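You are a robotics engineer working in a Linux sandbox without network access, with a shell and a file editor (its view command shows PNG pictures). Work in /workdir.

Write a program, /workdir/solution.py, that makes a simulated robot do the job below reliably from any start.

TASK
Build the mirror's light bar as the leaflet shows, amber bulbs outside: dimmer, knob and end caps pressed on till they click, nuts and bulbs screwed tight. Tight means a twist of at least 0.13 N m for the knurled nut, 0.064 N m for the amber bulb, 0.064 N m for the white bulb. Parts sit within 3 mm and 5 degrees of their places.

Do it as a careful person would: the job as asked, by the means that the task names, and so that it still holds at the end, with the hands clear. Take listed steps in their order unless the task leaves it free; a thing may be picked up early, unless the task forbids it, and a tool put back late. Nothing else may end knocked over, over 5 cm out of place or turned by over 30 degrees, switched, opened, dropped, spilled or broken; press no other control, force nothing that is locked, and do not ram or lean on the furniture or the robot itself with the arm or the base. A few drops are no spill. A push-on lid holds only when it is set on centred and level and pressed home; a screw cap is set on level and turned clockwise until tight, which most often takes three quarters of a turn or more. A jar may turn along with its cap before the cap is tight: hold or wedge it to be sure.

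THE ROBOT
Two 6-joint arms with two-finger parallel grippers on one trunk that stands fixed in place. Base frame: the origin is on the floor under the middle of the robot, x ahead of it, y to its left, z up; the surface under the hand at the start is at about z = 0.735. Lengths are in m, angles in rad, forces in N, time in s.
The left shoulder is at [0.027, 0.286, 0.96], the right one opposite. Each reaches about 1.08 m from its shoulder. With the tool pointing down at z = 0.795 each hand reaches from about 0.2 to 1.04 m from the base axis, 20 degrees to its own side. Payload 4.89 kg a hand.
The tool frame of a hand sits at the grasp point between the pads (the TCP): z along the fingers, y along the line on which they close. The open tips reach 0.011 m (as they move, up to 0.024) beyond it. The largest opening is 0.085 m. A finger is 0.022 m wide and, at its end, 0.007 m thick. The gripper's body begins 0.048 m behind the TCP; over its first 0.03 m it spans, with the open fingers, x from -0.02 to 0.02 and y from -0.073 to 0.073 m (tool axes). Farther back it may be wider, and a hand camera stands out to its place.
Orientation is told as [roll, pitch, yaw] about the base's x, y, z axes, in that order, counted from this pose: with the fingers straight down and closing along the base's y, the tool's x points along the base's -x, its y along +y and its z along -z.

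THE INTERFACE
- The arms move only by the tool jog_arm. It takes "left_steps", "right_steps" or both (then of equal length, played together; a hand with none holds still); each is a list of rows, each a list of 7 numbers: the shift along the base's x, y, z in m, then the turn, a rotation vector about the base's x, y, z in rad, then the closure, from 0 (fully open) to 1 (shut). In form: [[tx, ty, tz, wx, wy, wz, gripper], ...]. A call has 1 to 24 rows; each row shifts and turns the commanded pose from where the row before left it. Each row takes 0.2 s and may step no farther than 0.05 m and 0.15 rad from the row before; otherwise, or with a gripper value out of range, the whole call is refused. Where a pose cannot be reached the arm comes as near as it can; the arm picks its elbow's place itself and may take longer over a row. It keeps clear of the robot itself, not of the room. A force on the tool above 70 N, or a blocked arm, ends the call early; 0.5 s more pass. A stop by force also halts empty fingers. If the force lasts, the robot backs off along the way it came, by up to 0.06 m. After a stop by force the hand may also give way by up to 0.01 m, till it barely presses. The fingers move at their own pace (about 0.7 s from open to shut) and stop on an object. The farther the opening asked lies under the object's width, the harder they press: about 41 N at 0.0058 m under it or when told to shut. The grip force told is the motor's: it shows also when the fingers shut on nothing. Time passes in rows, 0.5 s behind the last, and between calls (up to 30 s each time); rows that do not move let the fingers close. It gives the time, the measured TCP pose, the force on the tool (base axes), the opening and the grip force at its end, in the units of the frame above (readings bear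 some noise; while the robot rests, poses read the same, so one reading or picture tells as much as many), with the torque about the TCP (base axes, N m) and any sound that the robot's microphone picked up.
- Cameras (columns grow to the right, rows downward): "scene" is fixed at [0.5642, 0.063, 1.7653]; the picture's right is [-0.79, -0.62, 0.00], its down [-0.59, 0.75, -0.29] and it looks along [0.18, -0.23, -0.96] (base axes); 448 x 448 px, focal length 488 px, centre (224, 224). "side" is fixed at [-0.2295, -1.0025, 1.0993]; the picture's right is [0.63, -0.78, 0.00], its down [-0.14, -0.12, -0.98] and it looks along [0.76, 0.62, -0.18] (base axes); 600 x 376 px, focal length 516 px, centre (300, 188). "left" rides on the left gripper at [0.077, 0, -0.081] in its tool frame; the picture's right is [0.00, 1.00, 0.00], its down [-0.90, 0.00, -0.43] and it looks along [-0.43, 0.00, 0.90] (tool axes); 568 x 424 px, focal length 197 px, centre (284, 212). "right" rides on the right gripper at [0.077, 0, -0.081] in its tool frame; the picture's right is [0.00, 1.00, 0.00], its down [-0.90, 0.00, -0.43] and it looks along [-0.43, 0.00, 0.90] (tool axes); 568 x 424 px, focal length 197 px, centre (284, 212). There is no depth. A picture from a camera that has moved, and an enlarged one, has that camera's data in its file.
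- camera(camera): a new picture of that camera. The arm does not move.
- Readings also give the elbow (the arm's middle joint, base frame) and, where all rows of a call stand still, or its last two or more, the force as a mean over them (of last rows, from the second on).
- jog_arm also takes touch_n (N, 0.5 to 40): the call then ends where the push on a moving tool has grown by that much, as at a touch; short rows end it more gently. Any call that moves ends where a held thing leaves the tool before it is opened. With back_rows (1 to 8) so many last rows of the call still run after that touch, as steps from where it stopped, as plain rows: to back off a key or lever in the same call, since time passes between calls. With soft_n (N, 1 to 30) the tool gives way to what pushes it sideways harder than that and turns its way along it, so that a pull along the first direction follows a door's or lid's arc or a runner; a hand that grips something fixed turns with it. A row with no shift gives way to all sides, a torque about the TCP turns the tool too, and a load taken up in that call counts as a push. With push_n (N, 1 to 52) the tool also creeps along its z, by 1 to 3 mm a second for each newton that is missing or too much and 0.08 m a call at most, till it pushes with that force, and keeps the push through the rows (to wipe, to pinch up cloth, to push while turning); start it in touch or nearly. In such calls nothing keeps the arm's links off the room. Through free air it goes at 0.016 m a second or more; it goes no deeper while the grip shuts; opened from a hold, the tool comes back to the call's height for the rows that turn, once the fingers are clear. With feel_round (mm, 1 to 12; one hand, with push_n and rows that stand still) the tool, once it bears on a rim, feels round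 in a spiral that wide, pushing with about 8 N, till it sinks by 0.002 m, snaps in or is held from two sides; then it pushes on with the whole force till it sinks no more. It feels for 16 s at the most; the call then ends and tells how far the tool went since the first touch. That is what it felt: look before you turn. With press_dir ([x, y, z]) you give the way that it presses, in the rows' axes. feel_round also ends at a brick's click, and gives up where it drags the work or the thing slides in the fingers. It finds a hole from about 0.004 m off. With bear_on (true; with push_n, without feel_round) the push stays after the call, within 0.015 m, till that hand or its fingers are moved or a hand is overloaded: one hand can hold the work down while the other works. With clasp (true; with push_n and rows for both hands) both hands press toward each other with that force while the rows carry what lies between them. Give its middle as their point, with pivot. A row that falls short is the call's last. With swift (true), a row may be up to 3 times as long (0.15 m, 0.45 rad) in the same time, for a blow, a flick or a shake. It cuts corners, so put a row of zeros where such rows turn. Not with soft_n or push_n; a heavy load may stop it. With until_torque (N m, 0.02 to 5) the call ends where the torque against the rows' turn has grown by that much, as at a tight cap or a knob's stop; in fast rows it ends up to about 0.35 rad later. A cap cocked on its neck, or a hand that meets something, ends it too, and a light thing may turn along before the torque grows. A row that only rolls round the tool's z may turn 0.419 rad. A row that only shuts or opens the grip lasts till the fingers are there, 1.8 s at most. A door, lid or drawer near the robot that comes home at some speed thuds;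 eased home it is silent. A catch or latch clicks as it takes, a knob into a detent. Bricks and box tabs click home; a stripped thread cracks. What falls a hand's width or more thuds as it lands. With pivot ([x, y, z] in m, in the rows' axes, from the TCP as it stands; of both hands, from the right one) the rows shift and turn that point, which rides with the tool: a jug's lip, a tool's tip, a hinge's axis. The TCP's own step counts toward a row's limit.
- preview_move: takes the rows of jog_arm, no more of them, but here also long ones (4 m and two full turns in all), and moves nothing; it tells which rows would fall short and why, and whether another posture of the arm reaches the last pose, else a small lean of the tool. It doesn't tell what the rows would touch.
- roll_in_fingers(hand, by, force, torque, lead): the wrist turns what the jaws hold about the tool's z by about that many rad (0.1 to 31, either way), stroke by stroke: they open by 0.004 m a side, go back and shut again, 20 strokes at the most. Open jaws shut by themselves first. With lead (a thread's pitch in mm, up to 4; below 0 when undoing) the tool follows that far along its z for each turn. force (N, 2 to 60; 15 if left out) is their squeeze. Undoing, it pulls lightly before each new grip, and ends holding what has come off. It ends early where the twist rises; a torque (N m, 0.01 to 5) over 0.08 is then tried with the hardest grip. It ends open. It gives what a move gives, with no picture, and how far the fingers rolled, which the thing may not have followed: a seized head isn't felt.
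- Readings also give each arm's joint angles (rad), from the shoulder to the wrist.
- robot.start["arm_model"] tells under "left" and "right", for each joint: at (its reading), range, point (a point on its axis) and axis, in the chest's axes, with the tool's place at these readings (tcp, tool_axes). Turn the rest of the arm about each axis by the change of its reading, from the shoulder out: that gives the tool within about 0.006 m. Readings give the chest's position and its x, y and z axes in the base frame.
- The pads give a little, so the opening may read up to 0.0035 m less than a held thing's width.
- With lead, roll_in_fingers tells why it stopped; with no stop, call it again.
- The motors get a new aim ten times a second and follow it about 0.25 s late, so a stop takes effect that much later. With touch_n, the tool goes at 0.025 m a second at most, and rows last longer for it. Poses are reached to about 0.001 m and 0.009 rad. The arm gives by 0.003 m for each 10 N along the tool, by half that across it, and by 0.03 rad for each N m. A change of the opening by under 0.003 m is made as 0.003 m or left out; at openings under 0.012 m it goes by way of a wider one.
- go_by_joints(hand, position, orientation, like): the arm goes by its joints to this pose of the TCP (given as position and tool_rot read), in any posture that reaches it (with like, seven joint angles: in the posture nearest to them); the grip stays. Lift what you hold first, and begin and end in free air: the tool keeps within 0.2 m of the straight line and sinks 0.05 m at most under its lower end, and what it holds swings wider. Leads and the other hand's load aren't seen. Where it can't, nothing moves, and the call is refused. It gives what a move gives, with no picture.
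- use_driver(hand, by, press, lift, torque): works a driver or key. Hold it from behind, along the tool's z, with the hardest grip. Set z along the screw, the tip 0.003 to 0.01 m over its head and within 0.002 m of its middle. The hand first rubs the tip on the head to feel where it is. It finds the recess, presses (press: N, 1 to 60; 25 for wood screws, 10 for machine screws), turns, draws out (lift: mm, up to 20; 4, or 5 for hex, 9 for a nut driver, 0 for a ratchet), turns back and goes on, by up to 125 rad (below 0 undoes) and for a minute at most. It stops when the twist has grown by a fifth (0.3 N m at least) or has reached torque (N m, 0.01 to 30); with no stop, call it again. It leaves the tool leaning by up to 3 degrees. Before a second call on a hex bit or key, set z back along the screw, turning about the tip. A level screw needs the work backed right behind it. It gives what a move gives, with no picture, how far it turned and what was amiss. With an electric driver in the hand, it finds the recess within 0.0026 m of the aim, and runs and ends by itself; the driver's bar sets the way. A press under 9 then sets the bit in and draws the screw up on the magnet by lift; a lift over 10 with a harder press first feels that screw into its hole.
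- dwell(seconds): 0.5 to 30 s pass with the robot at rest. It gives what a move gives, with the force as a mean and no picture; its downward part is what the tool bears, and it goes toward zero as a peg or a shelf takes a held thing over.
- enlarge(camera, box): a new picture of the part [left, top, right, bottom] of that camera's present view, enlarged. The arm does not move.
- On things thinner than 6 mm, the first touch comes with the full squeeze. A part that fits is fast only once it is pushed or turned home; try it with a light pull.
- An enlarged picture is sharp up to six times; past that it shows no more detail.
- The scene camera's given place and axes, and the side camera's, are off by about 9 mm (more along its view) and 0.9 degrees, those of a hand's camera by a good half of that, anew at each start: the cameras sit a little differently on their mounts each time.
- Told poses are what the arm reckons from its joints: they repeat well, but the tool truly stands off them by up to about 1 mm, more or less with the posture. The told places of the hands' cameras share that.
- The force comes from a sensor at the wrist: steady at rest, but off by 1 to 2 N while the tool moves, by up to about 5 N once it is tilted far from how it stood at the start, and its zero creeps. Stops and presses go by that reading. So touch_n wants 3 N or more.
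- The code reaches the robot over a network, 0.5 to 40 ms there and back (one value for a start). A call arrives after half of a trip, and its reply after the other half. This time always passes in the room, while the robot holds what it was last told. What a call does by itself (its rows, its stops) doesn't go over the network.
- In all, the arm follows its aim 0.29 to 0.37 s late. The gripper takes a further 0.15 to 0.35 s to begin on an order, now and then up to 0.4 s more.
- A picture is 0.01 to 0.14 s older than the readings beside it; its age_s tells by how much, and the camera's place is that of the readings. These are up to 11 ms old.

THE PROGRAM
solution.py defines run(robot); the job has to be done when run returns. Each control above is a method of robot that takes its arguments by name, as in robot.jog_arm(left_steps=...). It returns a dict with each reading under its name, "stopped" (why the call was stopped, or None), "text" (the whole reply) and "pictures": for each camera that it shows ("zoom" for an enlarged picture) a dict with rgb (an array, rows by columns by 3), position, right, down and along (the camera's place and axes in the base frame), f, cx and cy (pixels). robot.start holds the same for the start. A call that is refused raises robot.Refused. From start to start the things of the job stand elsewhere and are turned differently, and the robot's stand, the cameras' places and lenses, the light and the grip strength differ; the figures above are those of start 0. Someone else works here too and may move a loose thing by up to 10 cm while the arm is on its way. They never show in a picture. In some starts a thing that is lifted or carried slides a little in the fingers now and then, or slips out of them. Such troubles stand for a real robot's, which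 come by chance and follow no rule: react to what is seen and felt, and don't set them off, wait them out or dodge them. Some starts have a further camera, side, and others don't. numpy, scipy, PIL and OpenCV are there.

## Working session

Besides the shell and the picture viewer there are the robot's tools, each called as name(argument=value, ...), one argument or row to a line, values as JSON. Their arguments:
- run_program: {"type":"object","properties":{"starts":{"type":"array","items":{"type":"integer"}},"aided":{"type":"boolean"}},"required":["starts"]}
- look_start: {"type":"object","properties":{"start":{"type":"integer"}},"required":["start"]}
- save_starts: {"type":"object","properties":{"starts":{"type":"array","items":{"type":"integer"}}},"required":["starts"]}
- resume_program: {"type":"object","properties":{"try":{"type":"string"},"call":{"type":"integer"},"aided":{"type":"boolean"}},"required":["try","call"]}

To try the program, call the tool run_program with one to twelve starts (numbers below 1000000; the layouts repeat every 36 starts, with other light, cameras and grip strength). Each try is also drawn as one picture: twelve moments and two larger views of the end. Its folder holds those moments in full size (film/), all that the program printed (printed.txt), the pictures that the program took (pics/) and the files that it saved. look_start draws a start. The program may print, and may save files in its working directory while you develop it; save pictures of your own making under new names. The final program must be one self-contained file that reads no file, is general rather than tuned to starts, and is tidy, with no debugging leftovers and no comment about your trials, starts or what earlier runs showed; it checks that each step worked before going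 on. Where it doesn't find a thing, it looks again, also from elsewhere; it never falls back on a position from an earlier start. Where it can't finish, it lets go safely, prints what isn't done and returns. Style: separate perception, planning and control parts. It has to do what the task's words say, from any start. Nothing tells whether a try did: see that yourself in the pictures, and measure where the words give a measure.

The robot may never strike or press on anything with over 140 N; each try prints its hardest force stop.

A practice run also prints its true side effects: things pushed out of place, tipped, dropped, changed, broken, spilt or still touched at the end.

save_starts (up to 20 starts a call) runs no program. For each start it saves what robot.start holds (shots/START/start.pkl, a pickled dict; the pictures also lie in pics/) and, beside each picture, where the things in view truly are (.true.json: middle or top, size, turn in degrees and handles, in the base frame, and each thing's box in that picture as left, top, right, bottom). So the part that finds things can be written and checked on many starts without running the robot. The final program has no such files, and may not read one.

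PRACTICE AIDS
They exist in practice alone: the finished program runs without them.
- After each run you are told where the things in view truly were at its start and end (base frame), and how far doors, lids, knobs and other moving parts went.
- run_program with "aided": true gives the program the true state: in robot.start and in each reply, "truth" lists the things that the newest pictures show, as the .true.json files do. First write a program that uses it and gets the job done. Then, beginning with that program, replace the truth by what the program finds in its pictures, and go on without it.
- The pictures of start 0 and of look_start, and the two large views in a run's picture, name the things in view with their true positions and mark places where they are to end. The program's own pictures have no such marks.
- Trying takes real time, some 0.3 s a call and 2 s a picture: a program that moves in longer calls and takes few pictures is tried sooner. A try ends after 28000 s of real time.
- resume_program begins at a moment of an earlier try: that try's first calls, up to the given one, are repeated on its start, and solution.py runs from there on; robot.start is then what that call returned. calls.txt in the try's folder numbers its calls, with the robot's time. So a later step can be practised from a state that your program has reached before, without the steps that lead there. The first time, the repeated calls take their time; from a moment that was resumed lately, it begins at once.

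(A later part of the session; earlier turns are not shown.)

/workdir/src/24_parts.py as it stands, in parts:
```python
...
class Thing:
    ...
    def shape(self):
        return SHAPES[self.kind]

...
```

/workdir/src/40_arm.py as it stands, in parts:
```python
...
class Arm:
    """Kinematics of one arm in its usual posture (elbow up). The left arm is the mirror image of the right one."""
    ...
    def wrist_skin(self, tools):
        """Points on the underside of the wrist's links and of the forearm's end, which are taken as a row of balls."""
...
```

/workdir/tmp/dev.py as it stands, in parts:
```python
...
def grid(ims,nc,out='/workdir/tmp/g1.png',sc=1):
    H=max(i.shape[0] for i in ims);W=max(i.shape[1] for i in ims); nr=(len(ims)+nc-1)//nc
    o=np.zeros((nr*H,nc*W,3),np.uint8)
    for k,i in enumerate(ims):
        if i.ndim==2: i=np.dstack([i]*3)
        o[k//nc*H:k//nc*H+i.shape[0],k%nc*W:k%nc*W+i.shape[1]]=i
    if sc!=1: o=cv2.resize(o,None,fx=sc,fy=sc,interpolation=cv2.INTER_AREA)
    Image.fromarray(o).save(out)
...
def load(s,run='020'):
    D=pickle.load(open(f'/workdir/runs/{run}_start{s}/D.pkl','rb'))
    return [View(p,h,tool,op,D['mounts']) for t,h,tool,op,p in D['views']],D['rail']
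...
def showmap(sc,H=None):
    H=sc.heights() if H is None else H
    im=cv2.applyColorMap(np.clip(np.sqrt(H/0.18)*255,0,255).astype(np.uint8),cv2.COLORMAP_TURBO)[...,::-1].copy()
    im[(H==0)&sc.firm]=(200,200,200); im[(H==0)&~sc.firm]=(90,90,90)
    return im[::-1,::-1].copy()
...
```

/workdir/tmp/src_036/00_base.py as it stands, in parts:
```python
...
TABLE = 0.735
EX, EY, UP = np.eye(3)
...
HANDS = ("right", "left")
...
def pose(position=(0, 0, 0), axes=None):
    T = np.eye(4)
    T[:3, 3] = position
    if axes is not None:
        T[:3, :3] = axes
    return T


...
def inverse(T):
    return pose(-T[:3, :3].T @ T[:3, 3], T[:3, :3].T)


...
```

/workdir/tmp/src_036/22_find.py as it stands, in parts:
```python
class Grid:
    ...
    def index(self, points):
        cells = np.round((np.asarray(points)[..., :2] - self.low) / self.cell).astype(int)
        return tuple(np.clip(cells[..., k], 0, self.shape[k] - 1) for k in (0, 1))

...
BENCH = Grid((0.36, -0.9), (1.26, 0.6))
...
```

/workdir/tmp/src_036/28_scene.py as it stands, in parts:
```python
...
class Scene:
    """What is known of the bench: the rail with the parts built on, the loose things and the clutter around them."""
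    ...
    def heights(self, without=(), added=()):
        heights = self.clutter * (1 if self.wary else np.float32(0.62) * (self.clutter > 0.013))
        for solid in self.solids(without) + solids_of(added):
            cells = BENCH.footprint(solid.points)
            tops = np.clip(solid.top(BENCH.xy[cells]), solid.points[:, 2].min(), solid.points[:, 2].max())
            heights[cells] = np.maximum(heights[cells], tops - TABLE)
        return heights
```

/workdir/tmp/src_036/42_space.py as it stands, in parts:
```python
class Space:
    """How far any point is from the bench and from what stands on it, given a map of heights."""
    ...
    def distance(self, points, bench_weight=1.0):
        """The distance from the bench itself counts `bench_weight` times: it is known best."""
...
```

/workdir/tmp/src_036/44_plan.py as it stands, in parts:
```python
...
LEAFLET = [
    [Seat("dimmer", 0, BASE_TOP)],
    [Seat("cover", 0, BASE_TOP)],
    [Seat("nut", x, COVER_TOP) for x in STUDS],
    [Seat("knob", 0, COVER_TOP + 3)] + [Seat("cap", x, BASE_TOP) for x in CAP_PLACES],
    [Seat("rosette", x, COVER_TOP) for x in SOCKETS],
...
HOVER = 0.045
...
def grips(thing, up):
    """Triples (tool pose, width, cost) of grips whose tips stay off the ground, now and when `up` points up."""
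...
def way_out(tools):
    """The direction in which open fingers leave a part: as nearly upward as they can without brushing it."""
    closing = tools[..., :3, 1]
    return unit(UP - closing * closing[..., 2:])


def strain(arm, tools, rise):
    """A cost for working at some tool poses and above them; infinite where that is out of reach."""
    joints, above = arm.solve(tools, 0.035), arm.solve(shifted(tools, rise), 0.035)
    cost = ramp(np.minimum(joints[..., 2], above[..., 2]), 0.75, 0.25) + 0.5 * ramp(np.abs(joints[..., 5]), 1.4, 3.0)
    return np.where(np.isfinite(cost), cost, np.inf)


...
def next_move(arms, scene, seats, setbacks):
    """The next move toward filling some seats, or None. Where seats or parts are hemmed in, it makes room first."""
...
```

```bash
cd /workdir && cat src/28_scene.py; cat build.sh dev.sh; cat tmp/ed.py; cat tmp/e13.py; cat tmp/p5.py; cat tmp/e6.py; cat tmp/sum.sh tmp/lg.sh tmp/ends.py
```

```text
def morph(image, operation, size):
    """Open or close a map with a disc of some cells across."""
    disc = cv2.getStructuringElement(cv2.MORPH_ELLIPSE, (size, size))
    return cv2.morphologyEx(image.astype(np.uint8), operation, disc) > 0


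def distance_to(cells):
    """For each cell of a map, how many cells away the nearest of some cells is."""
    return cv2.distanceTransform((~cells).astype(np.uint8), cv2.DIST_L2, 5)


def bare_bench(view, free):
    """Pixels of the bench's colour in wide smooth stretches; tape, and known things outside a mask, join these up."""
    shade, tinted, tape = np.log(view.smooth + 10), view.tints["bare"] > 128, view.tints["tape"] > 128
    slope = np.hypot(cv2.Sobel(shade, -1, 1, 0), cv2.Sobel(shade, -1, 0, 1)).max(2) / 8
    grain = np.median(np.r_[slope[tinted & free], 0])
    even = morph(tinted & free & (slope < max(3.5 * grain, 0.03)), cv2.MORPH_OPEN, 3)
    joining = morph(view.clear, cv2.MORPH_ERODE, 9) & ~free | morph(morph(tape, cv2.MORPH_OPEN, 3), cv2.MORPH_DILATE, 7)
    count, stretch = cv2.connectedComponents((even | joining).astype(np.uint8), connectivity=4)
    wide = np.bincount(stretch[even], minlength=count) > 0.04 * free.size
    return morph(wide[stretch], cv2.MORPH_DILATE, 11) & (tinted | tape) & free


def map_bench(views, solids):
    """Two maps: the heights of whatever stands on the bench besides some known solids, and where the bench is firm."""
    free = {view: morph(view.beside(solids), cv2.MORPH_ERODE, 7) for view in views}
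    masks = {view: np.dstack([mask, bare_bench(view, mask)]).astype(np.uint8) for view, mask in free.items()}

    def tally(height, slant=np.inf):
        """For each cell, how many views show it, and how many of them show the bare bench there."""
        counts = np.zeros((*BENCH.shape, 2), np.uint8)
        for view, mask in masks.items():
            eye = view.camera[:3, 3]
            steep = eye[0] - BENCH.xy[..., :1] < slant * (eye[2] - TABLE)
            counts += view.sample(mask, BENCH.pixels(view, TABLE + height), nearest=True) * steep
        return counts[..., 0], counts[..., 1]

    def covered(height):
        seen, bare = tally(height)
        return (seen > 0) & (bare < np.clip(0.3 * seen, 0.7, 1.5))

    def massive(cells):
        return binary_fill_holes(morph(morph(cells, cv2.MORPH_OPEN, 5), cv2.MORPH_CLOSE, 15))

    seen, bare = tally(0, slant=0.8)
    open_bench = morph(bare > 0.7 * np.maximum(seen, 1), cv2.MORPH_OPEN, 9)
    front = np.where(open_bench.any(0), open_bench.argmax(0), BENCH.shape[0])
    on_bench = np.arange(BENCH.shape[0])[:, None] >= grey_opening(front, size=121, mode="nearest") + 2
    marked = on_bench & covered(0)
    standing, heights = massive(marked), np.zeros(BENCH.shape, np.float32)
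    for level in np.array([6, 12, 20, 30, 42, 56, 72, 90, 115, 145, 180]) * MM:
        heights[standing] = level
        standing &= massive(covered(level) & standing)
    widths = 2 * BENCH.cell * cv2.dilate(distance_to(heights == 0), np.ones((81, 81)))
    heights = np.minimum(heights, 1.15 * widths)  # what stands firmly is hardly taller than it is wide
    return heights, on_bench & ~morph(marked, cv2.MORPH_CLOSE, 25)


class Scene:
    """What is known of the bench: the rail with the parts built on, the loose things and the clutter around them."""

    def __init__(self):
        self.rail = None
        self.built = []
        self.loose = []
        self.clutter = np.full(BENCH.shape, 0.11, np.float32)
        self.firm = np.zeros(BENCH.shape, bool)
        self.wary = True  # whether the clutter is taken to be as high as it could be, or only as high as is likely

    @property
    def assembly(self):
        """The rail and the built parts, whose poses are kept in the rail's frame."""
        if self.rail is None:
            return []
        return [Thing("rail", self.rail)] + [Thing(part.kind, self.rail @ part.pose) for part in self.built]

    @property
    def rail_shape(self):
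        """The rail with the built parts. Those that sit with some play only hide it; their edges are not used."""
        solids = list(SHAPES["rail"].solids)
        for part in self.built:
            sunk = shifted(part.pose, -0.004 * UP) if part.kind == "sleeve" else part.pose  # the socket shows inside it
            solids += part.shape.at(sunk, PLAIN if part.kind in ("cover", "rosette", "sleeve") else None)
        return Shape(solids, SHAPES["rail"].bores)

    def things(self, without=()):
        return self.assembly + [thing for thing in self.loose if thing not in without]

    def lacking(self, kinds):
        """Those of a list of kinds that the loose things don't supply."""
        return list((Counter(kinds) - Counter(thing.kind for thing in self.loose)).elements())

    def solids(self, without=()):
        return solids_of(self.things(without))

    def heights(self, without=(), added=()):
        heights = self.clutter * (1 if self.wary else np.float32(0.62) * (self.clutter > 0.013))
        for solid in self.solids(without) + solids_of(added):
            cells = BENCH.footprint(solid.points)
            tops = np.clip(solid.top(BENCH.xy[cells]), solid.points[:, 2].min(), solid.points[:, 2].max())
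            heights[cells] = np.maximum(heights[cells], tops - TABLE)
        return heights
#!/bin/bash
# usage: build.sh [main file]
cd /workdir; cat src/[0-8]*.py ${1:-src/90_main.py} > solution.py; python3 -m py_compile solution.py && wc -l solution.py
#!/bin/bash
# usage: dev.sh [try call] ; env STEPS=n limits the leaflet, MS=most setbacks
cd /workdir; cat src/*.py tmp/trace.py > solution.py
python3 - "$@" >> solution.py <<'PY'
import sys,pickle,zlib,os
if len(sys.argv)>2:
    D=pickle.load(open(f'runs/{sys.argv[1]}/D.pkl','rb')); n=int(sys.argv[2]); st=dict(D['states'][n],n=n,mounts=D['mounts'])
    s=int(sys.argv[1].split('start')[1]); z=pickle.load(open(f'shots/{s%36}/start.pkl','rb')); st['start']={k:z[k] for k in('arm_model','chest position')}
    print(f'RESUME="{zlib.compress(pickle.dumps(st)).hex()}"')
else: print('RESUME=None')
if os.environ.get('STEPS'): print(f'del LEAFLET[{os.environ["STEPS"]}:]')
if os.environ.get('MS'): print(f'MOST_SETBACKS={os.environ["MS"]}')
PY
python3 -m py_compile solution.py && wc -l solution.py
def sub(f,a,b):
    f='/workdir/src/'+f; s=open(f).read(); assert s.count(a)==1,(f,s.count(a),a); open(f,'w').write(s.replace(a,b))
def rep(f,start,end,b):
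    """replace from start marker up to (not including) end marker"""
    f='/workdir/src/'+f; s=open(f).read(); assert s.count(start)==1,(f,s.count(start),start); i=s.index(start); j=s.index(end,i+1) if end else len(s); open(f,'w').write(s[:i]+b+s[j:])
exec(open('/workdir/tmp/dev.py').read())
import zlib
run=sys.argv[1]; D=pickle.load(open(f'runs/{run}/D.pkl','rb')); ks=sorted(D['states']); print(ks[-9:])
S=D['states'][int(sys.argv[2])]
sc=Scene(); sc.rail=S['rail']; sc.built=[Thing(*a) for a in S['built']]; sc.loose=[Thing(*a) for a in S['loose']]; sc.clutter,sc.firm=pickle.loads(zlib.decompress(S['maps']))
st=pickle.load(open(f'shots/{int(run.split("start")[1])%36}/start.pkl','rb')); arms={h:Arm(st,h) for h in HANDS}
print([(t.kind,t.pose[:3,3].round(3),t.pose[:3,2].round(2)) for t in sc.loose])
seats=[s for st_ in LEAFLET for s in st_ if (s.kind,s.x) in S['open']]
grid([showmap(sc)],1)
def show(m): print(m and (m.thing.kind,m.hand,round(m.cost,1),round(angle_between((m.thing.pose@m.grasp)[:3,2],-UP)/DEG),m.opening,m.seat,m.goal[:3,3]))
t=time.time(); show(next_move(arms,sc,seats,0)); print(time.time()-t)
th=sc.loose[-1]
for wary in (True,False):
    sc.wary=wary; P=Planner(arms,sc,th); print(wary,'picks',len(P.picks(th,th.pose[2,:3])),'at_seat',bool(P.at_seat(seats[0])))
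    op=list(grips(th,th.pose[2,:3])); T=np.array([o[0] for o in op]); 
    for h,a in arms.items():
        ok=np.isfinite(strain(a,T,HOVER*way_out(T))); print(h,len(T),'reach',a.reaches(T).sum(),'strain ok',ok.sum())
        if ok.any(): print((P.space.distance(a.wrist_skin(T[ok]),5).min(1)*1000).round(0),(P.space.distance(apply(T[ok],gripper_skin(0.058)),5).min(1)*1000).round(0))
a=arms['left']; ok=np.isfinite(strain(a,T,HOVER*way_out(T))); H=sc.heights([th]); ij=np.argwhere(H>0); Pts=np.c_[BENCH.xy[H>0],TABLE+H[H>0]]
for t in T[ok][:3]:
    c,_,ac,link=a.wrist(t); w=lambda p:a.base+a.mirror*p
    print('tilt',angle_between(t[:3,2],-UP)/DEG)
    for aa,b in ((0,0),(.5,0),(1,0),(1,.5),(1,1)):
        m=w(c-aa*a.link*link-b*a.offset*ac); d=np.linalg.norm(Pts-m,axis=1); print(aa,b,m-TABLE*UP,d.min().round(3),Pts[d.argmin()]-TABLE*UP)
# p5.py RUN state: replay planning from a saved state to the end
exec(open('/workdir/tmp/m1.py').read()); exec(open('/workdir/tmp/p4.py').read().split("if 'p4.py'")[0].split('\n',1)[1])
def replay(run,n,steps=7,dbg=True):
    D=pickle.load(open(f'/workdir/runs/{run}/D.pkl','rb')); n=n if n in D['states'] else min(k for k in D['states'] if k>=max(n,1)); sc,st=scene_at(D,n)
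    s=int(run.split('start')[1]); z=pickle.load(open(f'/workdir/shots/{s%36}/start.pkl','rb')); arms={h:Arm(z,h) for h in HANDS}; out=[]; T0=time.time()
    for step in LEAFLET[:steps]:
        seats=[x for x in step if (x.kind,x.x) in st['open']]
        for k in range(14):
            if not seats: break
            m=next_move(arms,sc,seats,0)
            if m is None:
                out.append(f'FAIL{[x.kind for x in seats]}')
                if dbg: debug(arms,sc,seats)
                break
            th=m.thing; tp=th.pose@m.grasp; tq=m.goal@inverse(m.askew)@m.grasp
            tl=lambda T:f'{angle_between(T[:3,2],-UP)/DEG:.0f}'
            if m.cost>3 or not m.seat: out.append(th.kind[:3]+f':{m.hand[0].upper()}{m.cost:.1f}'+(f'({tl(tp)},{tl(tq)})' if tl(tp)+tl(tq)!='00' else '')+('n' if m.opening-m.width<0.01 else '')+('' if sc.wary else '!')+('skew' if np.linalg.norm(turn_vector(m.askew))>0.01 else '')+('' if m.seat else f'pull{gap(m.goal,th.pose):.2f}' if m.pulled else '>'))
            if m.seat: seats.remove(m.seat); sc.loose.remove(th); sc.built.append(Thing(th.kind,m.seat.pose))
            else: th.pose=shifted(m.goal,-0.01*m.pulled*unit((m.goal-th.pose)[:3,3]))
    return f'{run} {n} {time.time()-T0:.0f}s '+' '.join(out)
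if 'p5.py' in sys.argv[0]: print(replay(sys.argv[1],*map(int,sys.argv[2:])))
exec(open('/workdir/tmp/dev.py').read())
import zlib
from PIL import Image
out=[]
for run,n,z in (('036_start56',201,37.2),('024_start14',554,30.3)):
    D=pickle.load(open(f'runs/{run}/D.pkl','rb')); r=[r for r in D['rec'] if r[0]<n][-1]; T=r[2].copy(); T[2,3]=TABLE+z*MM
    s=int(run.split('start')[1]); st=pickle.load(open(f'shots/{s%36}/start.pkl','rb')); arm=Arm(st,r[1]); q=arm.solve(T)
    k=max(k for k in D['states'] if k<=n); S=D['states'][k]
    sc=Scene(); sc.rail=S['rail']; sc.built=[Thing(*a) for a in S['built']]; sc.loose=[Thing(*a) for a in S['loose']]; sc.clutter,sc.firm=pickle.loads(zlib.decompress(S['maps']))
    H=sc.heights(); sp=Space(H)
    print(run,'skin clearance',sp.distance(arm.wrist_skin(T)).min(), [(t.kind,t.pose[:3,3].round(3),t.pose[:3,2].round(2)) for t in sc.loose if 'bulb' in t.kind or t.kind=='rack'])
    swing,lift,elbow=q[:3]; ahead=np.array([np.cos(swing),np.sin(swing),0]); across=np.cross(UP,ahead)
    E=arm.upper*(np.sin(lift)*ahead+np.cos(lift)*UP); W=E+arm.fore*(np.sin(lift+elbow)*ahead+np.cos(lift+elbow)*UP)
    c,_,ac,link=arm.wrist(T); w=lambda p:(arm.base+arm.mirror*p)
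    pts=[w(E),w(W),w(c-arm.link*link),w(c),T[:3,3]]
    for a,b in zip(pts,pts[1:]):
        L=a+np.linspace(0,1,11)[:,None]*(b-a); print((sp.distance(L)*1000).round(0))
    im=cv2.applyColorMap(np.clip(H/0.18*255,0,255).astype(np.uint8),cv2.COLORMAP_JET)
    ij=[BENCH.index(p) for p in pts]
    for a,b in zip(ij,ij[1:]): cv2.line(im,(int(a[1]),int(a[0])),(int(b[1]),int(b[0])),(255,255,255),2)
    out.append(im[::-1,::-1])
    print(im.shape)
cv2.imwrite('tmp/g1.png',np.vstack(out))
#!/bin/bash
# anomalies only
for d in /workdir/runs/$1_start*; do n=$(basename $d); echo "== $n"; /workdir/tmp/lg.sh $n | grep -E "SETBACK|SURVEY|END|inserted False|feel_round|pop|thud|crack|leant|blocked|STRAY|push_n.: 42|{} " | cut -c1-${2:-130}; done
#!/bin/bash
# lg.sh run [from] [to]
sed -e "s/{'touch_n': 4.0}/t/" -e "s/{'by'.*}/roll/" -e 's/  */ /g' -e 's/-0\. /0 /g' -e 's/\[ /[/g' /workdir/runs/$1/log.txt | awk -F'[][]' -v a=${2:-0} -v b=${3:-99999} '$2>=a && $2<=b' | cut -c1-190
import sys,glob
from PIL import Image
ds=sorted(glob.glob(f'/workdir/runs/{sys.argv[1]}_start*'),key=lambda d:int(d.split('start')[1]))
ims=[Image.open(sorted(glob.glob(d+'/film/*.png'))[-1]).convert('RGB') for d in ds]; print(ims[0].size,[d.split('start')[1] for d in ds])
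w,h=ims[0].size; o=Image.new('RGB',(w*3,h*((len(ims)+2)//3)))
for k,i in enumerate(ims): o.paste(i,(k%3*w,k//3*h))
o.thumbnail((1400,1400)); o.save('/workdir/tmp/g1.png')
```

```bash
cd /workdir && tmp/lg.sh 042_start89 505 600; sed -n '515,530p' runs/042_start89/calls.txt | cut -c1-400; cat tmp/trace.py | head -80
```

```text
[509] r t z 126.9 F [0.8 0.2 0.3] op 0.0589 
[509] feel err [0.7 -0.1 0.4 -0.1 0 0.1]
[509] grip err [0.7 -0.1 0.4 -0.1 0 0.1]
[510] opening -0.1 force 26.1
[511] r roll z 121.7 F [0.5 0.5 1.1] op 0.0644 fingers rolled=16.214 strokes=7
[512] r roll z 121.8 F [1.2 0.3 1.2] op 0.0644 fingers rolled=0.506 strokes=1
[513] r roll z 122.0 F [0.7 0.3 0.3] op 0.0644 fingers rolled=0.506 strokes=1
[514] r roll z 122.0 F [0.7 0.2 0.7] op 0.0644 fingers rolled=0.506 strokes=1
[515] r roll z 122.2 F [0.8 0.4 0.8] op 0.0644 fingers rolled=0.506 strokes=1
[516] r roll z 123.3 F [0.6 0.2 0.6] op 0.0644 the twist at the wrist rose to the torque asked for fingers rolled=0.157 strokes=2
[519] rail True [-0.3 -0.2 0.1] -0.22 sup 0.62 n 134 [0.29 0.17]
[519] seated? [1.6 0.5 2.4 0. 0 0. ] 0.97
[519] MOVE 1082s amber bulb right at [0.705, 0.088] tilt 18,18 cost 2.4 -> [0.636, -0.26]
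[523] part amber bulb [-0.3 -0.2 0. 0. 0. -0.5] merit 0.58 sup 0.99
[525] r t z 33.6 F [1. -0.4 0.5] op 0.0851 
[525] feel err [-0.9 -0.3 0.8 0. 0. 0 ]
[525] grip err [-0.9 -0.3 0.8 0. 0. 0 ]
[526] SETBACK the amber bulb is not between the fingers
[552] rail True [1.5 0. 0.5] -0.14 sup 0.85 n 1316 [0.09 0.09]
[570] rail True [-0.4 -0.2 0.6] 0.09 sup 0.86 n 3471 [0.04 0.05]
[570] seated? [-0.3 0.2 0.1 0. 0.1 0 ] 0.07
[570] SURVEY 1133s [0.785, -0.2675] 94.1 1 1 rac:0.83 amb:0.58
[570] MOVE 1143s amber bulb right at [0.702, 0.083] tilt 18,18 cost 2.5 -> [0.642, -0.091]
[572] part amber bulb [-0.1 -0.4 0.1 0 0 0.1] merit 0.54 sup 0.99
[574] r t z 32.8 F [1. -0.2 0.5] op 0.0851 
[574] feel err [0.3 0 -0.1 0 0.1 0. ]
[574] grip err [0.3 0 -0.1 0 0.1 0. ]
[575] SETBACK the amber bulb is not between the fingers
[599] rail True [0.3 0.4 0.6] 0.0 sup 0.88 n 1488 [0.07 0.09]
515 1576.2 s roll_in_fingers
516 1596.5 s roll_in_fingers
517 1598.2 s jog_arm
518 1599.8 s jog_arm
519 1599.9 s enlarge
520 1611.4 s jog_arm
521 1617.2 s jog_arm
522 1620.2 s jog_arm
523 1620.2 s enlarge
524 1622.1 s jog_arm
525 1624.7 s jog_arm
526 1626.3 s jog_arm
527 1628.6 s jog_arm
528 1630.0 s jog_arm
529 1631.6 s jog_arm
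530 1633.2 s jog_arm


import pickle, time
np.set_printoptions(precision=2,suppress=True,linewidth=170)
LOG=open('log.txt','w'); T0=time.time(); NC=[0]; REC=[]; JOB=[None]
def log(*a): print(f'[{NC[0]}]',*a,file=LOG,flush=True)
def _wrap(cls,name,before=None,after=None):
    f=getattr(cls,name) if not isinstance(cls,dict) else cls[name]
    def g(*a,**k):
        if before: before(*a,**k)
        r=f(*a,**k)
        if after: after(r,*a,**k)
        return r
    if isinstance(cls,dict): cls[name]=g
    else: setattr(cls,name,g)
def d6(A,B): return np.r_[(A[:3,3]-B[:3,3])/MM,turn_vector(A@inverse(B))/DEG].round(1)
def _mv(r,link,control,**k):
    NC[0]+=1; rep=link.reply; h=k.get('hand') or ('left' if 'left_steps' in k else 'right')
    opt={a:b for a,b in k.items() if 'steps' not in a and a not in('hand','press_dir')}
    if r or opt or rep.get('heard'):
        log('   ',h[0],opt,'z',round((rep[h+'_position'][2]-TABLE)/MM,1),'F',np.round(rep[h+'_wrist_force'],1),'op',rep[h+'_opening'],rep.get('heard') or '',(r or '').replace('the force on the tool changed by as much as was asked','TOUCH').split('): ')[-1].split(';')[0],*[f'{a}={b}' for a,b in rep.items() if not a.startswith(('left','right','chest')) and a not in('t','text','stopped','pictures','heard','truth')])
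_wrap(Link,'move',after=_mv)
def _lk(v,hand,*a,**k):
    NC[0]+=1; v.n=NC[0]; REC.append((v.n,v.hand,v.tool,v.opening,v.f,v.centre+.5))
_wrap(Hand,'look',after=_lk)
G=globals(); EV=[]
def _fh(r,view,kind,held):
    log('  held',kind,'fit',np.r_[r[1].x[:3]/MM,r[1].x[3:]/DEG].round(1),f'sup {r[1].support:.2f} n {r[1].count}','spread',np.r_[r[1].spread[:3]/MM,r[1].spread[3:]/DEG].round(1)); EV.append(('held',view.n,kind,held))
_wrap(G,'find_held',after=_fh)
LASTFIT=[None]
_wrap(G,'fit_on_bench',after=lambda r,*a,**k: LASTFIT.__setitem__(0,r[1]))
def _fr(r,lo,views,screens=(),near=None):
    f=LASTFIT[0]; log('  rail',r,(f.x[:3]/MM).round(1),round(f.x[5]/DEG,2),f'sup {f.support:.2f} n {f.count}',(f.spread[:2]/MM).round(2)); EV.append(('rail',views[-1].n,lo.scene.rail,[(t.kind,t.pose) for t in lo.scene.built]))
_wrap(Lookout,'follow_rail',after=_fr)
INS=[False]
def _rp(r,views,guess,*a,**k):
    if len(views)==1: log('  part',guess.kind,d6(r.pose,guess.pose),f'merit {r.merit:.2f} sup {LASTFIT[0] and LASTFIT[0].support:.2f}'); EV.append(('part',views[0].n,guess.kind,guess.pose,r.pose))
_wrap(G,'refit_around',after=_rp)
_wrap(G,'find_on_axis',after=lambda r,views,kind,place,*a: log('  seated?',d6(r.pose,place),f'{r.merit:.2f}'))
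def _co(f,m):
    tl=lambda T:f'{angle_between(T[:3,2],-UP)/DEG:.0f}'
    log(f'MOVE {time.time()-T0:.0f}s {m.thing.kind} {m.hand} at {m.thing.middle[:2].round(3).tolist()} tilt {tl(m.thing.pose@m.grasp)},{tl(m.goal@m.grasp)} cost {m.cost:.1f} ->',m.seat or ('pull' if m.pulled else m.goal[:2,3].round(3).tolist()))
_wrap(Fitter,'carry_out',before=_co)
_wrap(Hand,'grip',before=lambda h,m: log('  grip err',d6(h.tool,m.thing.pose@m.grasp)),after=lambda r,h,m: log('  opening',round((h.opening-m.width)/MM,1),'force',h.reading('grasp_force')))
def _ft(r,h,goal): log('    feel err',d6(h.tool,goal))
_wrap(Hand,'feel_to',after=_ft)
_wrap(Hand,'push',after=lambda r,h,*a,**k: log('    eased z',round((h.tool[2,3]-TABLE)/MM,1),h.reading('wrist_force').round(1)))
_wrap(Fitter,'insert',after=lambda r,f,h,seat,goal: log('  inserted',r,d6(h.tool@h.held,f.scene.rail@goal)))
_wrap(G,'find_stray',after=lambda r,v,k,*a: log('  STRAY',k,r and (r.middle.round(4).tolist(),r.pose[:3,2].round(2).tolist(),round(float(r.merit),2))))

def _sv(r,lo,wanted,seats):
    sc=lo.scene; log(f'SURVEY {time.time()-T0:.0f}s',sc.rail[:2,3].round(4).tolist(),round(heading(sc.rail[:,0])/DEG,1),len(wanted),len(sc.loose)-1,' '.join(f'{t.kind[:3]}:{t.merit:.2f}' for t in sc.loose))
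_wrap(Lookout,'survey',after=_sv)
def _dump():
    j=JOB[0]; pickle.dump(dict(rec=REC,ev=EV,mounts=j.hands['left'].link.mounts,states=STATES),open('D.pkl','wb'))
STATES={}
def _adv(j,seats,setbacks):
    sc=j.scene; JOB[0]=j
    if not any(h.move for h in j.hands.values()):
        STATES[NC[0]]=dict(rail=sc.rail,built=[(t.kind,t.pose) for t in sc.built],loose=[(t.kind,t.pose,t.merit,t.evidence) for t in sc.loose],maps=MAPS(sc),open=[(s.kind,s.x) for s in j.open_seats],asked={n:h.asked for n,h in j.hands.items()},doubt=j.in_doubt)
    _dump()
import zlib
_MC={}
def MAPS(sc):
    if id(sc.firm) not in _MC: _MC[id(sc.firm)]=(sc.firm,zlib.compress(pickle.dumps((sc.clutter,sc.firm))))
    return _MC[id(sc.firm)][1]
_wrap(Job,'advance',before=_adv)
_A=Job.advance
def _adv2(*a):
    try: return _A(*a)
    except Setback: raise
    except Exception:
        import traceback; log('SETBACK GLITCH',traceback.format_exc().replace('\n',' | ')); raise
Job.advance=_adv2
_S=Setback.__init__
def _si(self,*a): _S(self,*a); log('SETBACK',*a)
Setback.__init__=_si
_run=run
def run(robot):
    if RESUME:
```

```bash
cd /workdir && python3 tmp/e13.py 042_start67 500 2>&1 | tail -40; cat tmp/e14.py
```

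```text
[401, 436, 468, 500, 540, 580, 619, 658, 698]
[('rack', array([0.795, 0.037, 0.736]), array([0., 0., 1.])), ('white bulb', array([ 1.033, -0.029,  0.757]), array([-0.54,  0.8 ,  0.28]))]
None
9.231242179870605
True picks 0 at_seat True
right 536 reach 0 strain ok 0
left 536 reach 16 strain ok 10
[-1. -1. -1. -1. -1. -1. -1. -1. -1. -1.] [ 12.  12.  -1.  -1.  -1.  -1. -26. -26. -26. -26.]
False picks 0 at_seat True
right 536 reach 0 strain ok 0
left 536 reach 16 strain ok 10
[-1. -1. -1. -1. -1. -1. -1. -1. -1. -1.] [ 12.  12.  -1.  -1.  -1.  -1. -26. -26. -26. -26.]
tilt 47.73980473009235
0 0 [0.8633 0.0611 0.1969] 0.171 [0.864  0.058  0.0256]
0.5 0 [0.8304 0.0701 0.1603] 0.135 [0.83   0.058  0.0256]
1 0 [0.7976 0.0791 0.1237] 0.1 [0.798  0.058  0.0256]
1 0.5 [0.8153 0.1437 0.1237] 0.072 [0.826  0.188  0.0684]
1 1 [0.833  0.2083 0.1237] 0.054 [0.832  0.208  0.0696]
tilt 47.73980473009235
0 0 [0.8633 0.0611 0.1969] 0.171 [0.864  0.058  0.0256]
0.5 0 [0.8304 0.0701 0.1603] 0.135 [0.83   0.058  0.0256]
1 0 [0.7976 0.0791 0.1237] 0.1 [0.798  0.058  0.0256]
1 0.5 [0.8153 0.1437 0.1237] 0.072 [0.826  0.188  0.0684]
1 1 [0.833  0.2083 0.1237] 0.054 [0.832  0.208  0.0696]
tilt 55.085032820740764
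0 0 [0.8519 0.0843 0.1714] 0.146 [0.852  0.188  0.0684]
0.5 0 [0.8232 0.0914 0.1311] 0.111 [0.824  0.06   0.0251]
1 0 [0.7945 0.0986 0.0908] 0.076 [0.794  0.06   0.0251]
1 0.5 [0.8107 0.1636 0.0908] 0.036 [0.826  0.188  0.0684]
1 1 [0.8269 0.2286 0.0908] 0.021 [0.826  0.228  0.0696]
exec(open('/workdir/tmp/dev.py').read())
rows=[]
for d in sorted(glob.glob('runs/02[4-9]*_start*')+glob.glob('runs/0[3-9]*_start*')):
    try: D=pickle.load(open(d+'/D.pkl','rb')); rec=D['rec']; L=open(d+'/log.txt').read().split('\n'); St=D['states']
    except Exception: continue
    s=int(d.split('start')[1]); st=pickle.load(open(f'shots/{s%36}/start.pkl','rb')); arms={h:Arm(st,h) for h in HANDS}
    xy=None; gripped=False
    for l in L:
        m=re.search(r'MOVE .* at \[(.*?), (.*?)\].*-> (.*)',l)
        if m: xy=np.array([float(m[1]),float(m[2])]); gripped=False
        if 'grip err' in l: gripped=True
        m=re.match(r"\[(\d+)\]\s+([lr]) \{'touch_n': 4.0\} z (\S+)",l)
        if not m: continue
        n=int(m[1]); h='left' if m[2]=='l' else 'right'
        r=[r for r in rec if r[0]<n and r[1]==h]
        if not r: continue
        T=r[-1][2].copy(); T[2,3]=TABLE+float(m[3])*MM
        if T[2,2]<-0.9: continue
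        if not gripped and xy is not None: T[:2,3]=xy
        a=arms[h]; S=St[max(k for k in St if k<=n)]
        if S['rail'] is None: continue
        th=[Thing(x[0],x[1]) for x in S['loose']]+[Thing('rail',S['rail'])]+[Thing(k,S['rail']@p) for k,p in S['built']]
        c,_,ac,link=a.wrist(T); ab=[(0,0),(.5,0)]+[(1,b) for b in np.linspace(0,1,5)]
        M=np.array([a.base+a.mirror*(c-aa*a.link*link-b*a.offset*ac) for aa,b in ab])
        best=min(((np.linalg.norm(apply(t.pose,t.shape.skin)[:,None]-M,axis=2),t) for t in th),key=lambda p:p[0].min())
        i,k=np.unravel_index(best[0].argmin(),best[0].shape)
        rows.append((best[0].min(),ab[k],best[1].kind,(apply(best[1].pose,best[1].shape.skin)[i]-M[k]).round(3),d[5:],n,h,'LEANT' if 'leant' in l else ''))
for r in sorted(rows,key=lambda r:r[0])[:14]: print(*[round(x,3) if isinstance(x,float) else x for x in r])
```

```bash
cd /workdir && cat tmp/v.py; cat tmp/dev.py; python3 tmp/v.py 042_start89 523 572; tmp/lg.sh 042_start89 600 660; grep -n "GLOBE\|FULL_OPENING =" src/11_kit.py src/10_shapes.py | head
```

```text
exec(open('/workdir/tmp/dev.py').read())
D,view=loadrun(sys.argv[1]); ns=list(map(int,sys.argv[2:]))
grid([overlay(D,view(n)) for n in ns],3 if len(ns)>4 else 2,sc=0.85 if len(ns)>4 else 1)
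import glob,json,pickle,sys,os
from PIL import Image
for _f in sorted(glob.glob('/workdir/src/[0-8]*.py')): exec(compile(open(_f).read(),_f,'exec'))
np.set_printoptions(precision=4,suppress=True,linewidth=170)
TOOL_DOWN=np.diag([-1.,1,-1])
def toolof(st,h): return pose(st[h+'_position'],Rotation.from_euler('xyz',st[h+'_tool_rot']).as_matrix()@TOOL_DOWN)
def loadpic(f):
    p=json.load(open(f[:-4]+'.json')); p['rgb']=np.array(Image.open(f).convert('RGB')); return p
def camtool(p): return pose(p['position'],Rotation.from_matrix(np.array([p['right'],p['down'],p['along']]).T).as_matrix())@inverse(CAMERA_ON_TOOL)
def draw(view,items,scale=1,img=None,col=(255,0,255)):
    im=cv2.resize(view.rgb,None,fx=scale,fy=scale,interpolation=cv2.INTER_CUBIC) if img is None else img
    for shape,T in items:
        tc=inverse(view.camera)@T
        P,n,t=visible_outline(view,shape,tc,[])
        for q in view.pixels(apply(tc,P)):
            q=np.round((q+0.5)*scale-0.5).astype(int)
            if 0<=q[0]<im.shape[1] and 0<=q[1]<im.shape[0]: im[q[1],q[0]]=col
    return im
def grid(ims,nc,out='/workdir/tmp/g1.png',sc=1):
    H=max(i.shape[0] for i in ims);W=max(i.shape[1] for i in ims); nr=(len(ims)+nc-1)//nc
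    o=np.zeros((nr*H,nc*W,3),np.uint8)
    for k,i in enumerate(ims):
        if i.ndim==2: i=np.dstack([i]*3)
        o[k//nc*H:k//nc*H+i.shape[0],k%nc*W:k%nc*W+i.shape[1]]=i
    if sc!=1: o=cv2.resize(o,None,fx=sc,fy=sc,interpolation=cv2.INTER_AREA)
    Image.fromarray(o).save(out)
sys.path.insert(0,'/workdir/tmp')
from truth import truth
import time
def load(s,run='020'):
    D=pickle.load(open(f'/workdir/runs/{run}_start{s}/D.pkl','rb'))
    return [View(p,h,tool,op,D['mounts']) for t,h,tool,op,p in D['views']],D['rail']
SET=(0,5,9,10,12,15,16,21,26,32,33,34)
def mosaic(views,z,G=None):
    G=G or BENCH
    st=[]
    for v in views:
        px=G.pixels(v,TABLE+z); im=v.sample(v.smooth,px); m=v.sample(v.clear,px,nearest=True)>0
        im[~m]=np.nan; st.append(im)
    import warnings
    with warnings.catch_warnings():
        warnings.simplefilter('ignore'); return np.nan_to_num(np.nanmedian(st,0)).astype(np.uint8)
def load2(s):
    views,_=load(s); m,k=pickle.load(open('/workdir/tmp/cal.pkl','rb'))[s]; views[0].mounts.update(m)
    return views,[Thing(*a) for a in k]
NAMES={'dimmer':'dimmer module','cap':'end cap','nut':'knurled nut','knob':'dimmer knob','sleeve':'lamp sleeve','rosette':'brass rosette','cover':'steel cover'}
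WANT=['dimmer']+['nut','cap','amber bulb','white bulb']*2+['knob']+['rosette','sleeve']*4
def load3(s):
    views,known=load2(s); F=pickle.load(open('/workdir/tmp/found.pkl','rb'))[s]
    sc=Scene(); sc.rail=known[0].pose; sc.loose=known[1:]+[Thing(*a) for a in F]
    return views,sc
def showmap(sc,H=None):
    H=sc.heights() if H is None else H
    im=cv2.applyColorMap(np.clip(np.sqrt(H/0.18)*255,0,255).astype(np.uint8),cv2.COLORMAP_TURBO)[...,::-1].copy()
    im[(H==0)&sc.firm]=(200,200,200); im[(H==0)&~sc.firm]=(90,90,90)
    return im[::-1,::-1].copy()
def loadrun(name):
    D=pickle.load(open(f'/workdir/runs/{name}/D.pkl','rb')); R={r[0]:r for r in D['rec']}; FS=sorted(glob.glob(f'/workdir/runs/{name}/pics/*_zoom.png'),key=lambda f:int(os.path.basename(f).split('_')[0]))[-len(R):] if 'END' in open(f'/workdir/runs/{name}/log.txt').read()[-30:] else None
    def view(n):
        _,h,tool,op,f,c=R[n]; rgb=np.array(Image.open(FS[list(R).index(n)-0]).convert('RGB'))
        v=View(dict(rgb=rgb,f=f,cx=c[0],cy=c[1]),h,tool,op,D['mounts']); v.n=n; return v
    return D,view
def overlay(D,v):
    im=v.rgb.copy()
    for e in D['ev']:
        if e[1]!=v.n: continue
        if e[0]=='rail':
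            sc=Scene(); sc.rail=e[2]; sc.built=[Thing(*a) for a in e[3]]; im=draw(v,[(sc.rail_shape,sc.rail)],img=im)
        if e[0]=='held': im=draw(v,[(SHAPES[e[2]],v.tool@e[3])],img=im,col=(0,255,0))
        if e[0]=='part': im=draw(v,[(SHAPES[e[2]],e[4])],img=im,col=(0,255,255))
    cv2.putText(im,str(v.n),(3,14),0,0.5,(255,0,0),2); return im
[617] rail True [-0.2 -0.4 0.8] -0.02 sup 0.86 n 3588 [0.04 0.06]
[617] seated? [-0.1 0.2 0.2 0 0 0. ] 0.07
[617] SURVEY 1195s [0.785, -0.2675] 94.1 1 1 rac:0.89 amb:0.61
[617] MOVE 1198s amber bulb right at [0.703, 0.083] tilt 30,52 cost 3.1 -> the amber bulb at +142 mm
[621] part amber bulb [-0.1 0.1 0.1 0 0 -0.5] merit 0.56 sup 1.00
[623] r t z 38.5 F [0.2 -0.1 -0.2] op 0.0583 
[623] feel err [0.4 -0.3 0.4 0.2 0.1 0 ]
[623] grip err [0.4 -0.3 0.4 0.2 0.1 0 ]
[624] opening -1.2 force 19.4
[628] held amber bulb fit [0.5 0.2 0.3 0. -0.8 0.8] sup 0.89 n 156 spread [0.3 0.1 0.1 0.3 0.8 2.3]
[628] rail True [1. 0.3 -0.5] 0.29 sup 0.93 n 127 [0.58 0.25]
[630] held amber bulb fit [0.1 0. 0 0. -0.1 0.1] sup 0.81 n 144 spread [0.3 0.1 0.1 0.3 0.8 2.4]
[632] r t z 131.5 F [0.6 -0.1 0.7] op 0.0428 TOUCH stopped in row 6 (right hand)=the force on the tool changed by as much as was asked; the commanded pose now lies on the row's line, as far 
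[632] feel err [-0.3 -0.1 5.9 0.1 -0.3 -0.1]
[633] r {'push_n': 8} z 130.5 F [-2.6 -0.3 8.1] op 0.0428 
[634] eased z 130.6 [-1.3 0.8 2.7]
[634] inserted True [-0.3 -0.3 9.6 0.1 -0.7 0.1]
[639] r t z 125.8 F [0.4 0.2 0.1] op 0.0583 
[639] feel err [0.1 0.3 -0.2 -0.2 0.1 0.1]
[639] grip err [0.1 0.3 -0.2 -0.2 0.1 0.1]
[640] opening -0.4 force 19.7
[641] r roll z 121.9 F [0.8 0.1 -0.3] op 0.0641 fingers rolled=16.214 strokes=7
[642] r roll z 122.0 F [0.4 0.5 0.3] op 0.0641 fingers rolled=0.506 strokes=1
[643] r roll z 122.2 F [0.5 0.5 0. ] op 0.0641 fingers rolled=0.506 strokes=1
[644] r roll z 122.3 F [0.7 0.9 -0.1] op 0.0641 fingers rolled=0.506 strokes=1
[645] r roll z 122.6 F [0.8 0.8 0. ] op 0.0644 fingers rolled=0.506 strokes=1
[646] r roll z 122.9 F [0.5 0.1 -0.2] op 0.0648 the twist at the wrist rose to the torque asked for fingers rolled=0.157 strokes=2
[649] rail True [-0.1 0.3 0 ] -0.54 sup 0.90 n 193 [0.2 0.17]
[649] seated? [-0.3 -0.2 1. -0.1 0 0. ] 1.00
[650] END 1298s
src/11_kit.py:11:GLOBE, BULB_TIP = 22.0, 60.0
src/11_kit.py:46:    globe = [(GLOBE * np.cos(a), GLOBE * np.sin(a)) for a in np.linspace(-40, 89, 12) * DEG]
src/11_kit.py:68:FULL_OPENING = 0.085
```

View /workdir/tmp/g1.png

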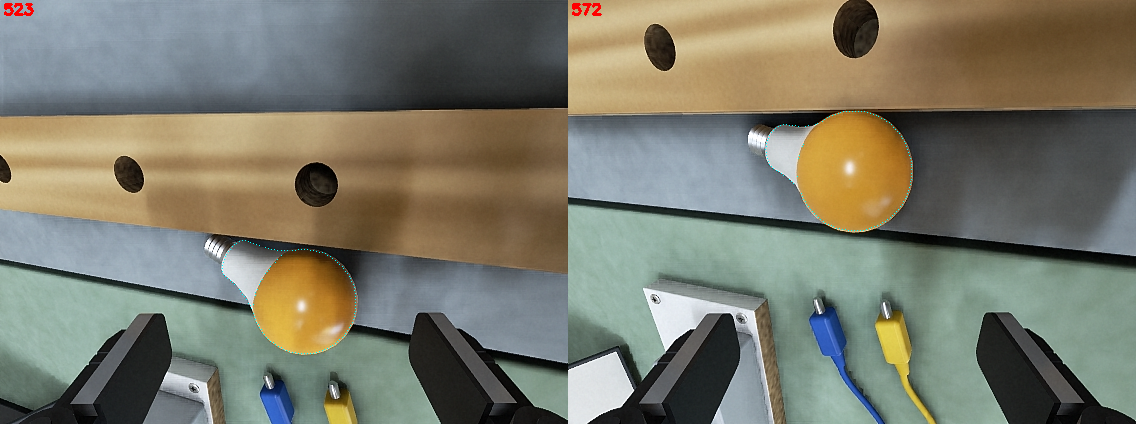

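```bash
cd /workdir && cat src/11_kit.py; cat > tmp/e15.py <<'E'
exec(open('/workdir/tmp/dev.py').read())
import zlib
run=sys.argv[1]; D=pickle.load(open(f'runs/{run}/D.pkl','rb')); ks=sorted(D['states']); print(ks[-9:])
S=D['states'][int(sys.argv[2])]
sc=Scene(); sc.rail=S['rail']; sc.built=[Thing(*a) for a in S['built']]; sc.loose=[Thing(*a) for a in S['loose']]; sc.clutter,sc.firm=pickle.loads(zlib.decompress(S['maps']))
st=pickle.load(open(f'shots/{int(run.split("start")[1])%36}/start.pkl','rb')); arms={h:Arm(st,h) for h in HANDS}
print([(t.kind,t.pose[:3,3].round(3),t.pose[:3,2].round(2)) for t in sc.loose])
seats=[s for st_ in LEAFLET for s in st_ if (s.kind,s.x) in S['open']]
m=next_move(arms,sc,seats,0); print(m.thing.kind,m.hand,m.cost,m.opening,m.width,sc.wary); print(m.grasp)
T=inverse(m.grasp); print('part in tool',T)
cv2.imwrite('tmp/g2.png',showmap(sc)[...,::-1])
E
python3 tmp/e15.py 042_start89 519; ls runs/042_start89/film | head -20
```

```text
# The rail's frame: x along it, z up from its underside. The kit's sizes are in mm.
SOCKETS = (-142.5, -47.5, 47.5, 142.5)
STUDS = (-95.0, 95.0)
CAP_PLACES = (-197.5, 197.5)
BASE_TOP, COVER_HEIGHT, SOCKET_TOP = 15.0, 26.0, 70.0
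COVER_TOP = BASE_TOP + COVER_HEIGHT
RACK_HOLES = (-120.0, -40.0, 40.0, 120.0)
RACK_TOP = 25.0
GLOBE, BULB_TIP = 22.0, 60.0
BULB_LEAN = 16.4 * DEG


def rail_shape():
    solids, bores = [Solid(block((-207, 207), (-30, 30), (0, BASE_TOP), 0.5), PALE)], []
    for x in SOCKETS:
        solids.append(Solid(lathe([(13.5, BASE_TOP), (13.5, 66), (11.5, SOCKET_TOP)], x, count=28), PALE))
        bores.append(Bore(solids[-1], [circle(8.5, SOCKET_TOP, x), circle(7.5, 65, x)], YELLOW))
    solids += [Solid(lathe([(2.5, BASE_TOP), (2.5, 52)], x, count=8), PLAIN) for x in STUDS]
    solids += [Solid(lathe([(1.75, BASE_TOP), (1.75, 21.8), (0.8, 23)], x, count=12)) for x in (-13, 13)]
    solids += [Solid(lathe([(3, BASE_TOP), (3, 24.7), (1.8, 26)], x, y, 12)) for x in CAP_PLACES for y in (-17, 17)]
    solids += [Solid(rod((side * 45, y, BASE_TOP + 1), (side * 128, y, BASE_TOP + 1), 1))
               for side in (-1, 1) for y in (-19, 19)]
    return Shape(solids, bores)


def cover_shape():
    body = Solid(block((-188, 188), (-29, 29), (0, COVER_HEIGHT), 0.3), PLAIN)
    holes = [(x, 14.4) for x in SOCKETS] + [(x, 3.6) for x in STUDS] + [(0, 4.3)]
    return Shape([body], [Bore(body, [circle(r, COVER_HEIGHT, x), circle(r, COVER_HEIGHT - 3, x)]) for x, r in holes])


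def rack_shape():
    body = Solid(block((-150, 150), (-22.5, 22.5), (0, RACK_TOP), 0.3), YELLOW)
    return Shape([body], [Bore(body, [circle(6.7, RACK_TOP, x)]) for x in RACK_HOLES])


def rosette_shape():
    body = Solid(lathe([(23, 0), (23, 6.8), (20, 9.3), (14.6, 10)]), YELLOW)
    return Shape([body], [Bore(body, [circle(14.6, 10), circle(14.6, 0)], BLUISH)])


def bulb_shape(tone):
    """The origin is the globe's middle; the screw base points along -z."""
    globe = [(GLOBE * np.cos(a), GLOBE * np.sin(a)) for a in np.linspace(-40, 89, 12) * DEG]
    neck = [(16.9, -14.1), (13.8, -20.5), (11.2, -29), (10, -39)]
    return Shape([Solid(lathe(globe, count=28), tone)]
                 + [Solid(lathe(neck[i:i + 2], count=20), PALE) for i in range(3)]
                 + [Solid(lathe([(7, -39), (7, 5 - BULB_TIP), (2.5, -BULB_TIP)], count=16), PLAIN)])


SHAPES = {
    "rail": rail_shape(),
    "cover": cover_shape(),
    "rack": rack_shape(),
    "dimmer": Shape([Solid(block((-22, 22), (-15, 15), (0, 18), 0.7)),
                     Solid(lathe([(3, 18), (3, 39), (2, 40)], count=12), PALE)]),
    "nut": Shape([Solid(lathe([(9.4, 0), (9.4, 12), (8, 14.5), (5, 16.2), (0.5, 16.8)]), YELLOW)]),
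    "knob": Shape([Solid(lathe([(12, 0), (12, 14.5), (10.5, 16)]))]),
    "cap": Shape([Solid(block((-29, 29), (-8.5, 8.5), (0, 28), 1.5))]),
    "rosette": rosette_shape(),
    "sleeve": Shape([Solid(lathe([(17.5, 0), (17.5, 22)]))]),
    "amber bulb": bulb_shape(YELLOW),
    "white bulb": bulb_shape(PALE),
}

FULL_OPENING = 0.085


def finger_reach(opening):
    """How far the finger tips stand beyond the TCP."""
    return np.sqrt(0.0575 ** 2 - (0.037 - (FULL_OPENING - opening) / 2) ** 2) - 0.033


def gripper_pieces(opening):
    """Convex point sets in the tool's frame: the two pads, the fingers' links, the body, the camera and the wrist."""
    w, tip = opening / 2 / MM, finger_reach(opening) / MM

    def prism(outline, half, side=1):
        return np.array([(x, side * y, z) for y, z in outline for x in (-half, half)]) * MM

    knuckle = (57 + 0.24 * w, -66 - 0.5 * w)
    pad = [(w, tip), (w + 7, tip), (w + 12, tip - 37.5), (w, tip - 37.5)]
    link = [(w + 3, tip - 37.5), (w + 12, tip - 36), (w + 31, tip - 47), (knuckle[0] + 5, knuckle[1] - 5), (20, -90)]
    lever = [(w + 2, tip - 44), (w + 13, tip - 44), (20, -82), (7, -74)]
    return ([prism(pad, 11, side) for side in (-1, 1)]
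            + [prism(link, 14, side) for side in (-1, 1)] + [prism(lever, 19.5, side) for side in (-1, 1)]
            + [block((-20, 20), (-22, 22), (-95, -62)),
               block((-57, -20), (-18, 18), (-112, -73)),
               block((30, 104), (-8, 8), (-130, -100)),
               block((63, 105), (-17, 17), (-122, -82)),
               lathe([(30, -72), (39, -90), (40, -190)], count=16)])


@lru_cache(maxsize=None)
def gripper_skin(opening):
    pieces = gripper_pieces(opening)
    return np.vstack([skin(points, spacing * MM) for points, spacing in zip(pieces, [5] * 2 + [10] * 4 + [14] * 5)])
[383, 400, 417, 441, 472, 487, 519, 526, 575]
[('rack', array([0.745, 0.037, 0.735]), array([-0., -0.,  1.])), ('amber bulb', array([0.709, 0.087, 0.757]), array([-0.93,  0.24,  0.28]))]
amber bulb right 2.380830314975762 0.085 0.044 True
[[ 0.9674  0.241  -0.0783  0.0035]
 [ 0.0715 -0.5562 -0.828   0.0089]
 [-0.2431  0.7953 -0.5553  0.0072]
 [ 0.      0.      0.      1.    ]]
part in tool [[ 0.9674  0.0715 -0.2431 -0.0023]
 [ 0.241  -0.5562  0.7953 -0.0017]
 [-0.0783 -0.828  -0.5553  0.0117]
 [ 0.      0.      0.      1.    ]]
00_0s.png
01_40s.png
02_109s.png
03_156s.png
04_222s.png
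05_325s.png
06_494s.png
07_793s.png
08_1086s.png
09_1426s.png
10_1732s.png
11_1993s.png
```

```bash
cd /workdir && cat > tmp/e16.py <<'E'
exec(open('/workdir/tmp/e13.py').read().split("grid([show")[0])
th=sc.loose[-1]; a=arms['left']
op=list(grips(th,th.pose[2,:3])); T=np.array([o[0] for o in op]); ok=np.isfinite(strain(a,T,HOVER*way_out(T))); t=T[ok][0]
for wary in (True,False):
    sc.wary=wary; H=sc.heights([th]); sp=Space(H); P=a.wrist_skin(t); d=sp.distance(P)
    for k in np.argsort(d)[:6]: print(wary,k//21,P[k]-TABLE*UP,d[k],H[BENCH.index(P[k])])
sc.wary=True
im=showmap(sc); 
for p in P:
    i,j=BENCH.index(p); im[BENCH.shape[0]-1-i,BENCH.shape[1]-1-j]=255
grid([im],1)
E
python3 tmp/e16.py 042_start67 500; python3 - <<'E'
from PIL import Image
import glob
a=Image.open('/workdir/tmp/g1.png'); b=Image.open(sorted(glob.glob('/workdir/runs/042_start67/film/*.png'))[-1]).convert('RGB')
o=Image.new('RGB',(a.width+b.width,max(a.height,b.height))); o.paste(a,(0,0)); o.paste(b,(a.width,0)); o.save('/workdir/tmp/g1.png'); print(o.size)
E
```

```text
[401, 436, 468, 500, 540, 580, 619, 658, 698]
[('rack', array([0.795, 0.037, 0.736]), array([0., 0., 1.])), ('white bulb', array([ 1.033, -0.029,  0.757]), array([-0.54,  0.8 ,  0.28]))]
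True 5 [0.8354 0.2107 0.0616] -0.0010004043579101562 0.11221148
True 5 [0.8348 0.2368 0.0867] -0.0010004043579101562 0.11221148
True 4 [0.826  0.2045 0.0867] -0.0010004043579101562 0.11221148
True 6 [0.8437 0.2691 0.0867] -0.0010004043579101562 0.11311721
True 6 [0.833  0.2083 0.0517] -0.0010004043579101562 0.11221148
True 6 [0.8695 0.2083 0.0616] -0.0010004043579101562 0.072
False 5 [0.8354 0.2107 0.0616] -0.0010004043579101562 0.069571115
False 6 [0.8442 0.2431 0.0616] -0.0010004043579101562 0.069571115
False 6 [0.833  0.2083 0.0517] -0.0010004043579101562 0.069571115
False 5 [0.8241 0.176  0.0517] 0.00739288330078125 0.0
False 4 [0.8266 0.1784 0.0616] 0.009002685546875 0.026039999
False 5 [0.8606 0.176  0.0616] 0.01218414306640625 0.03472
(1390, 450)
```

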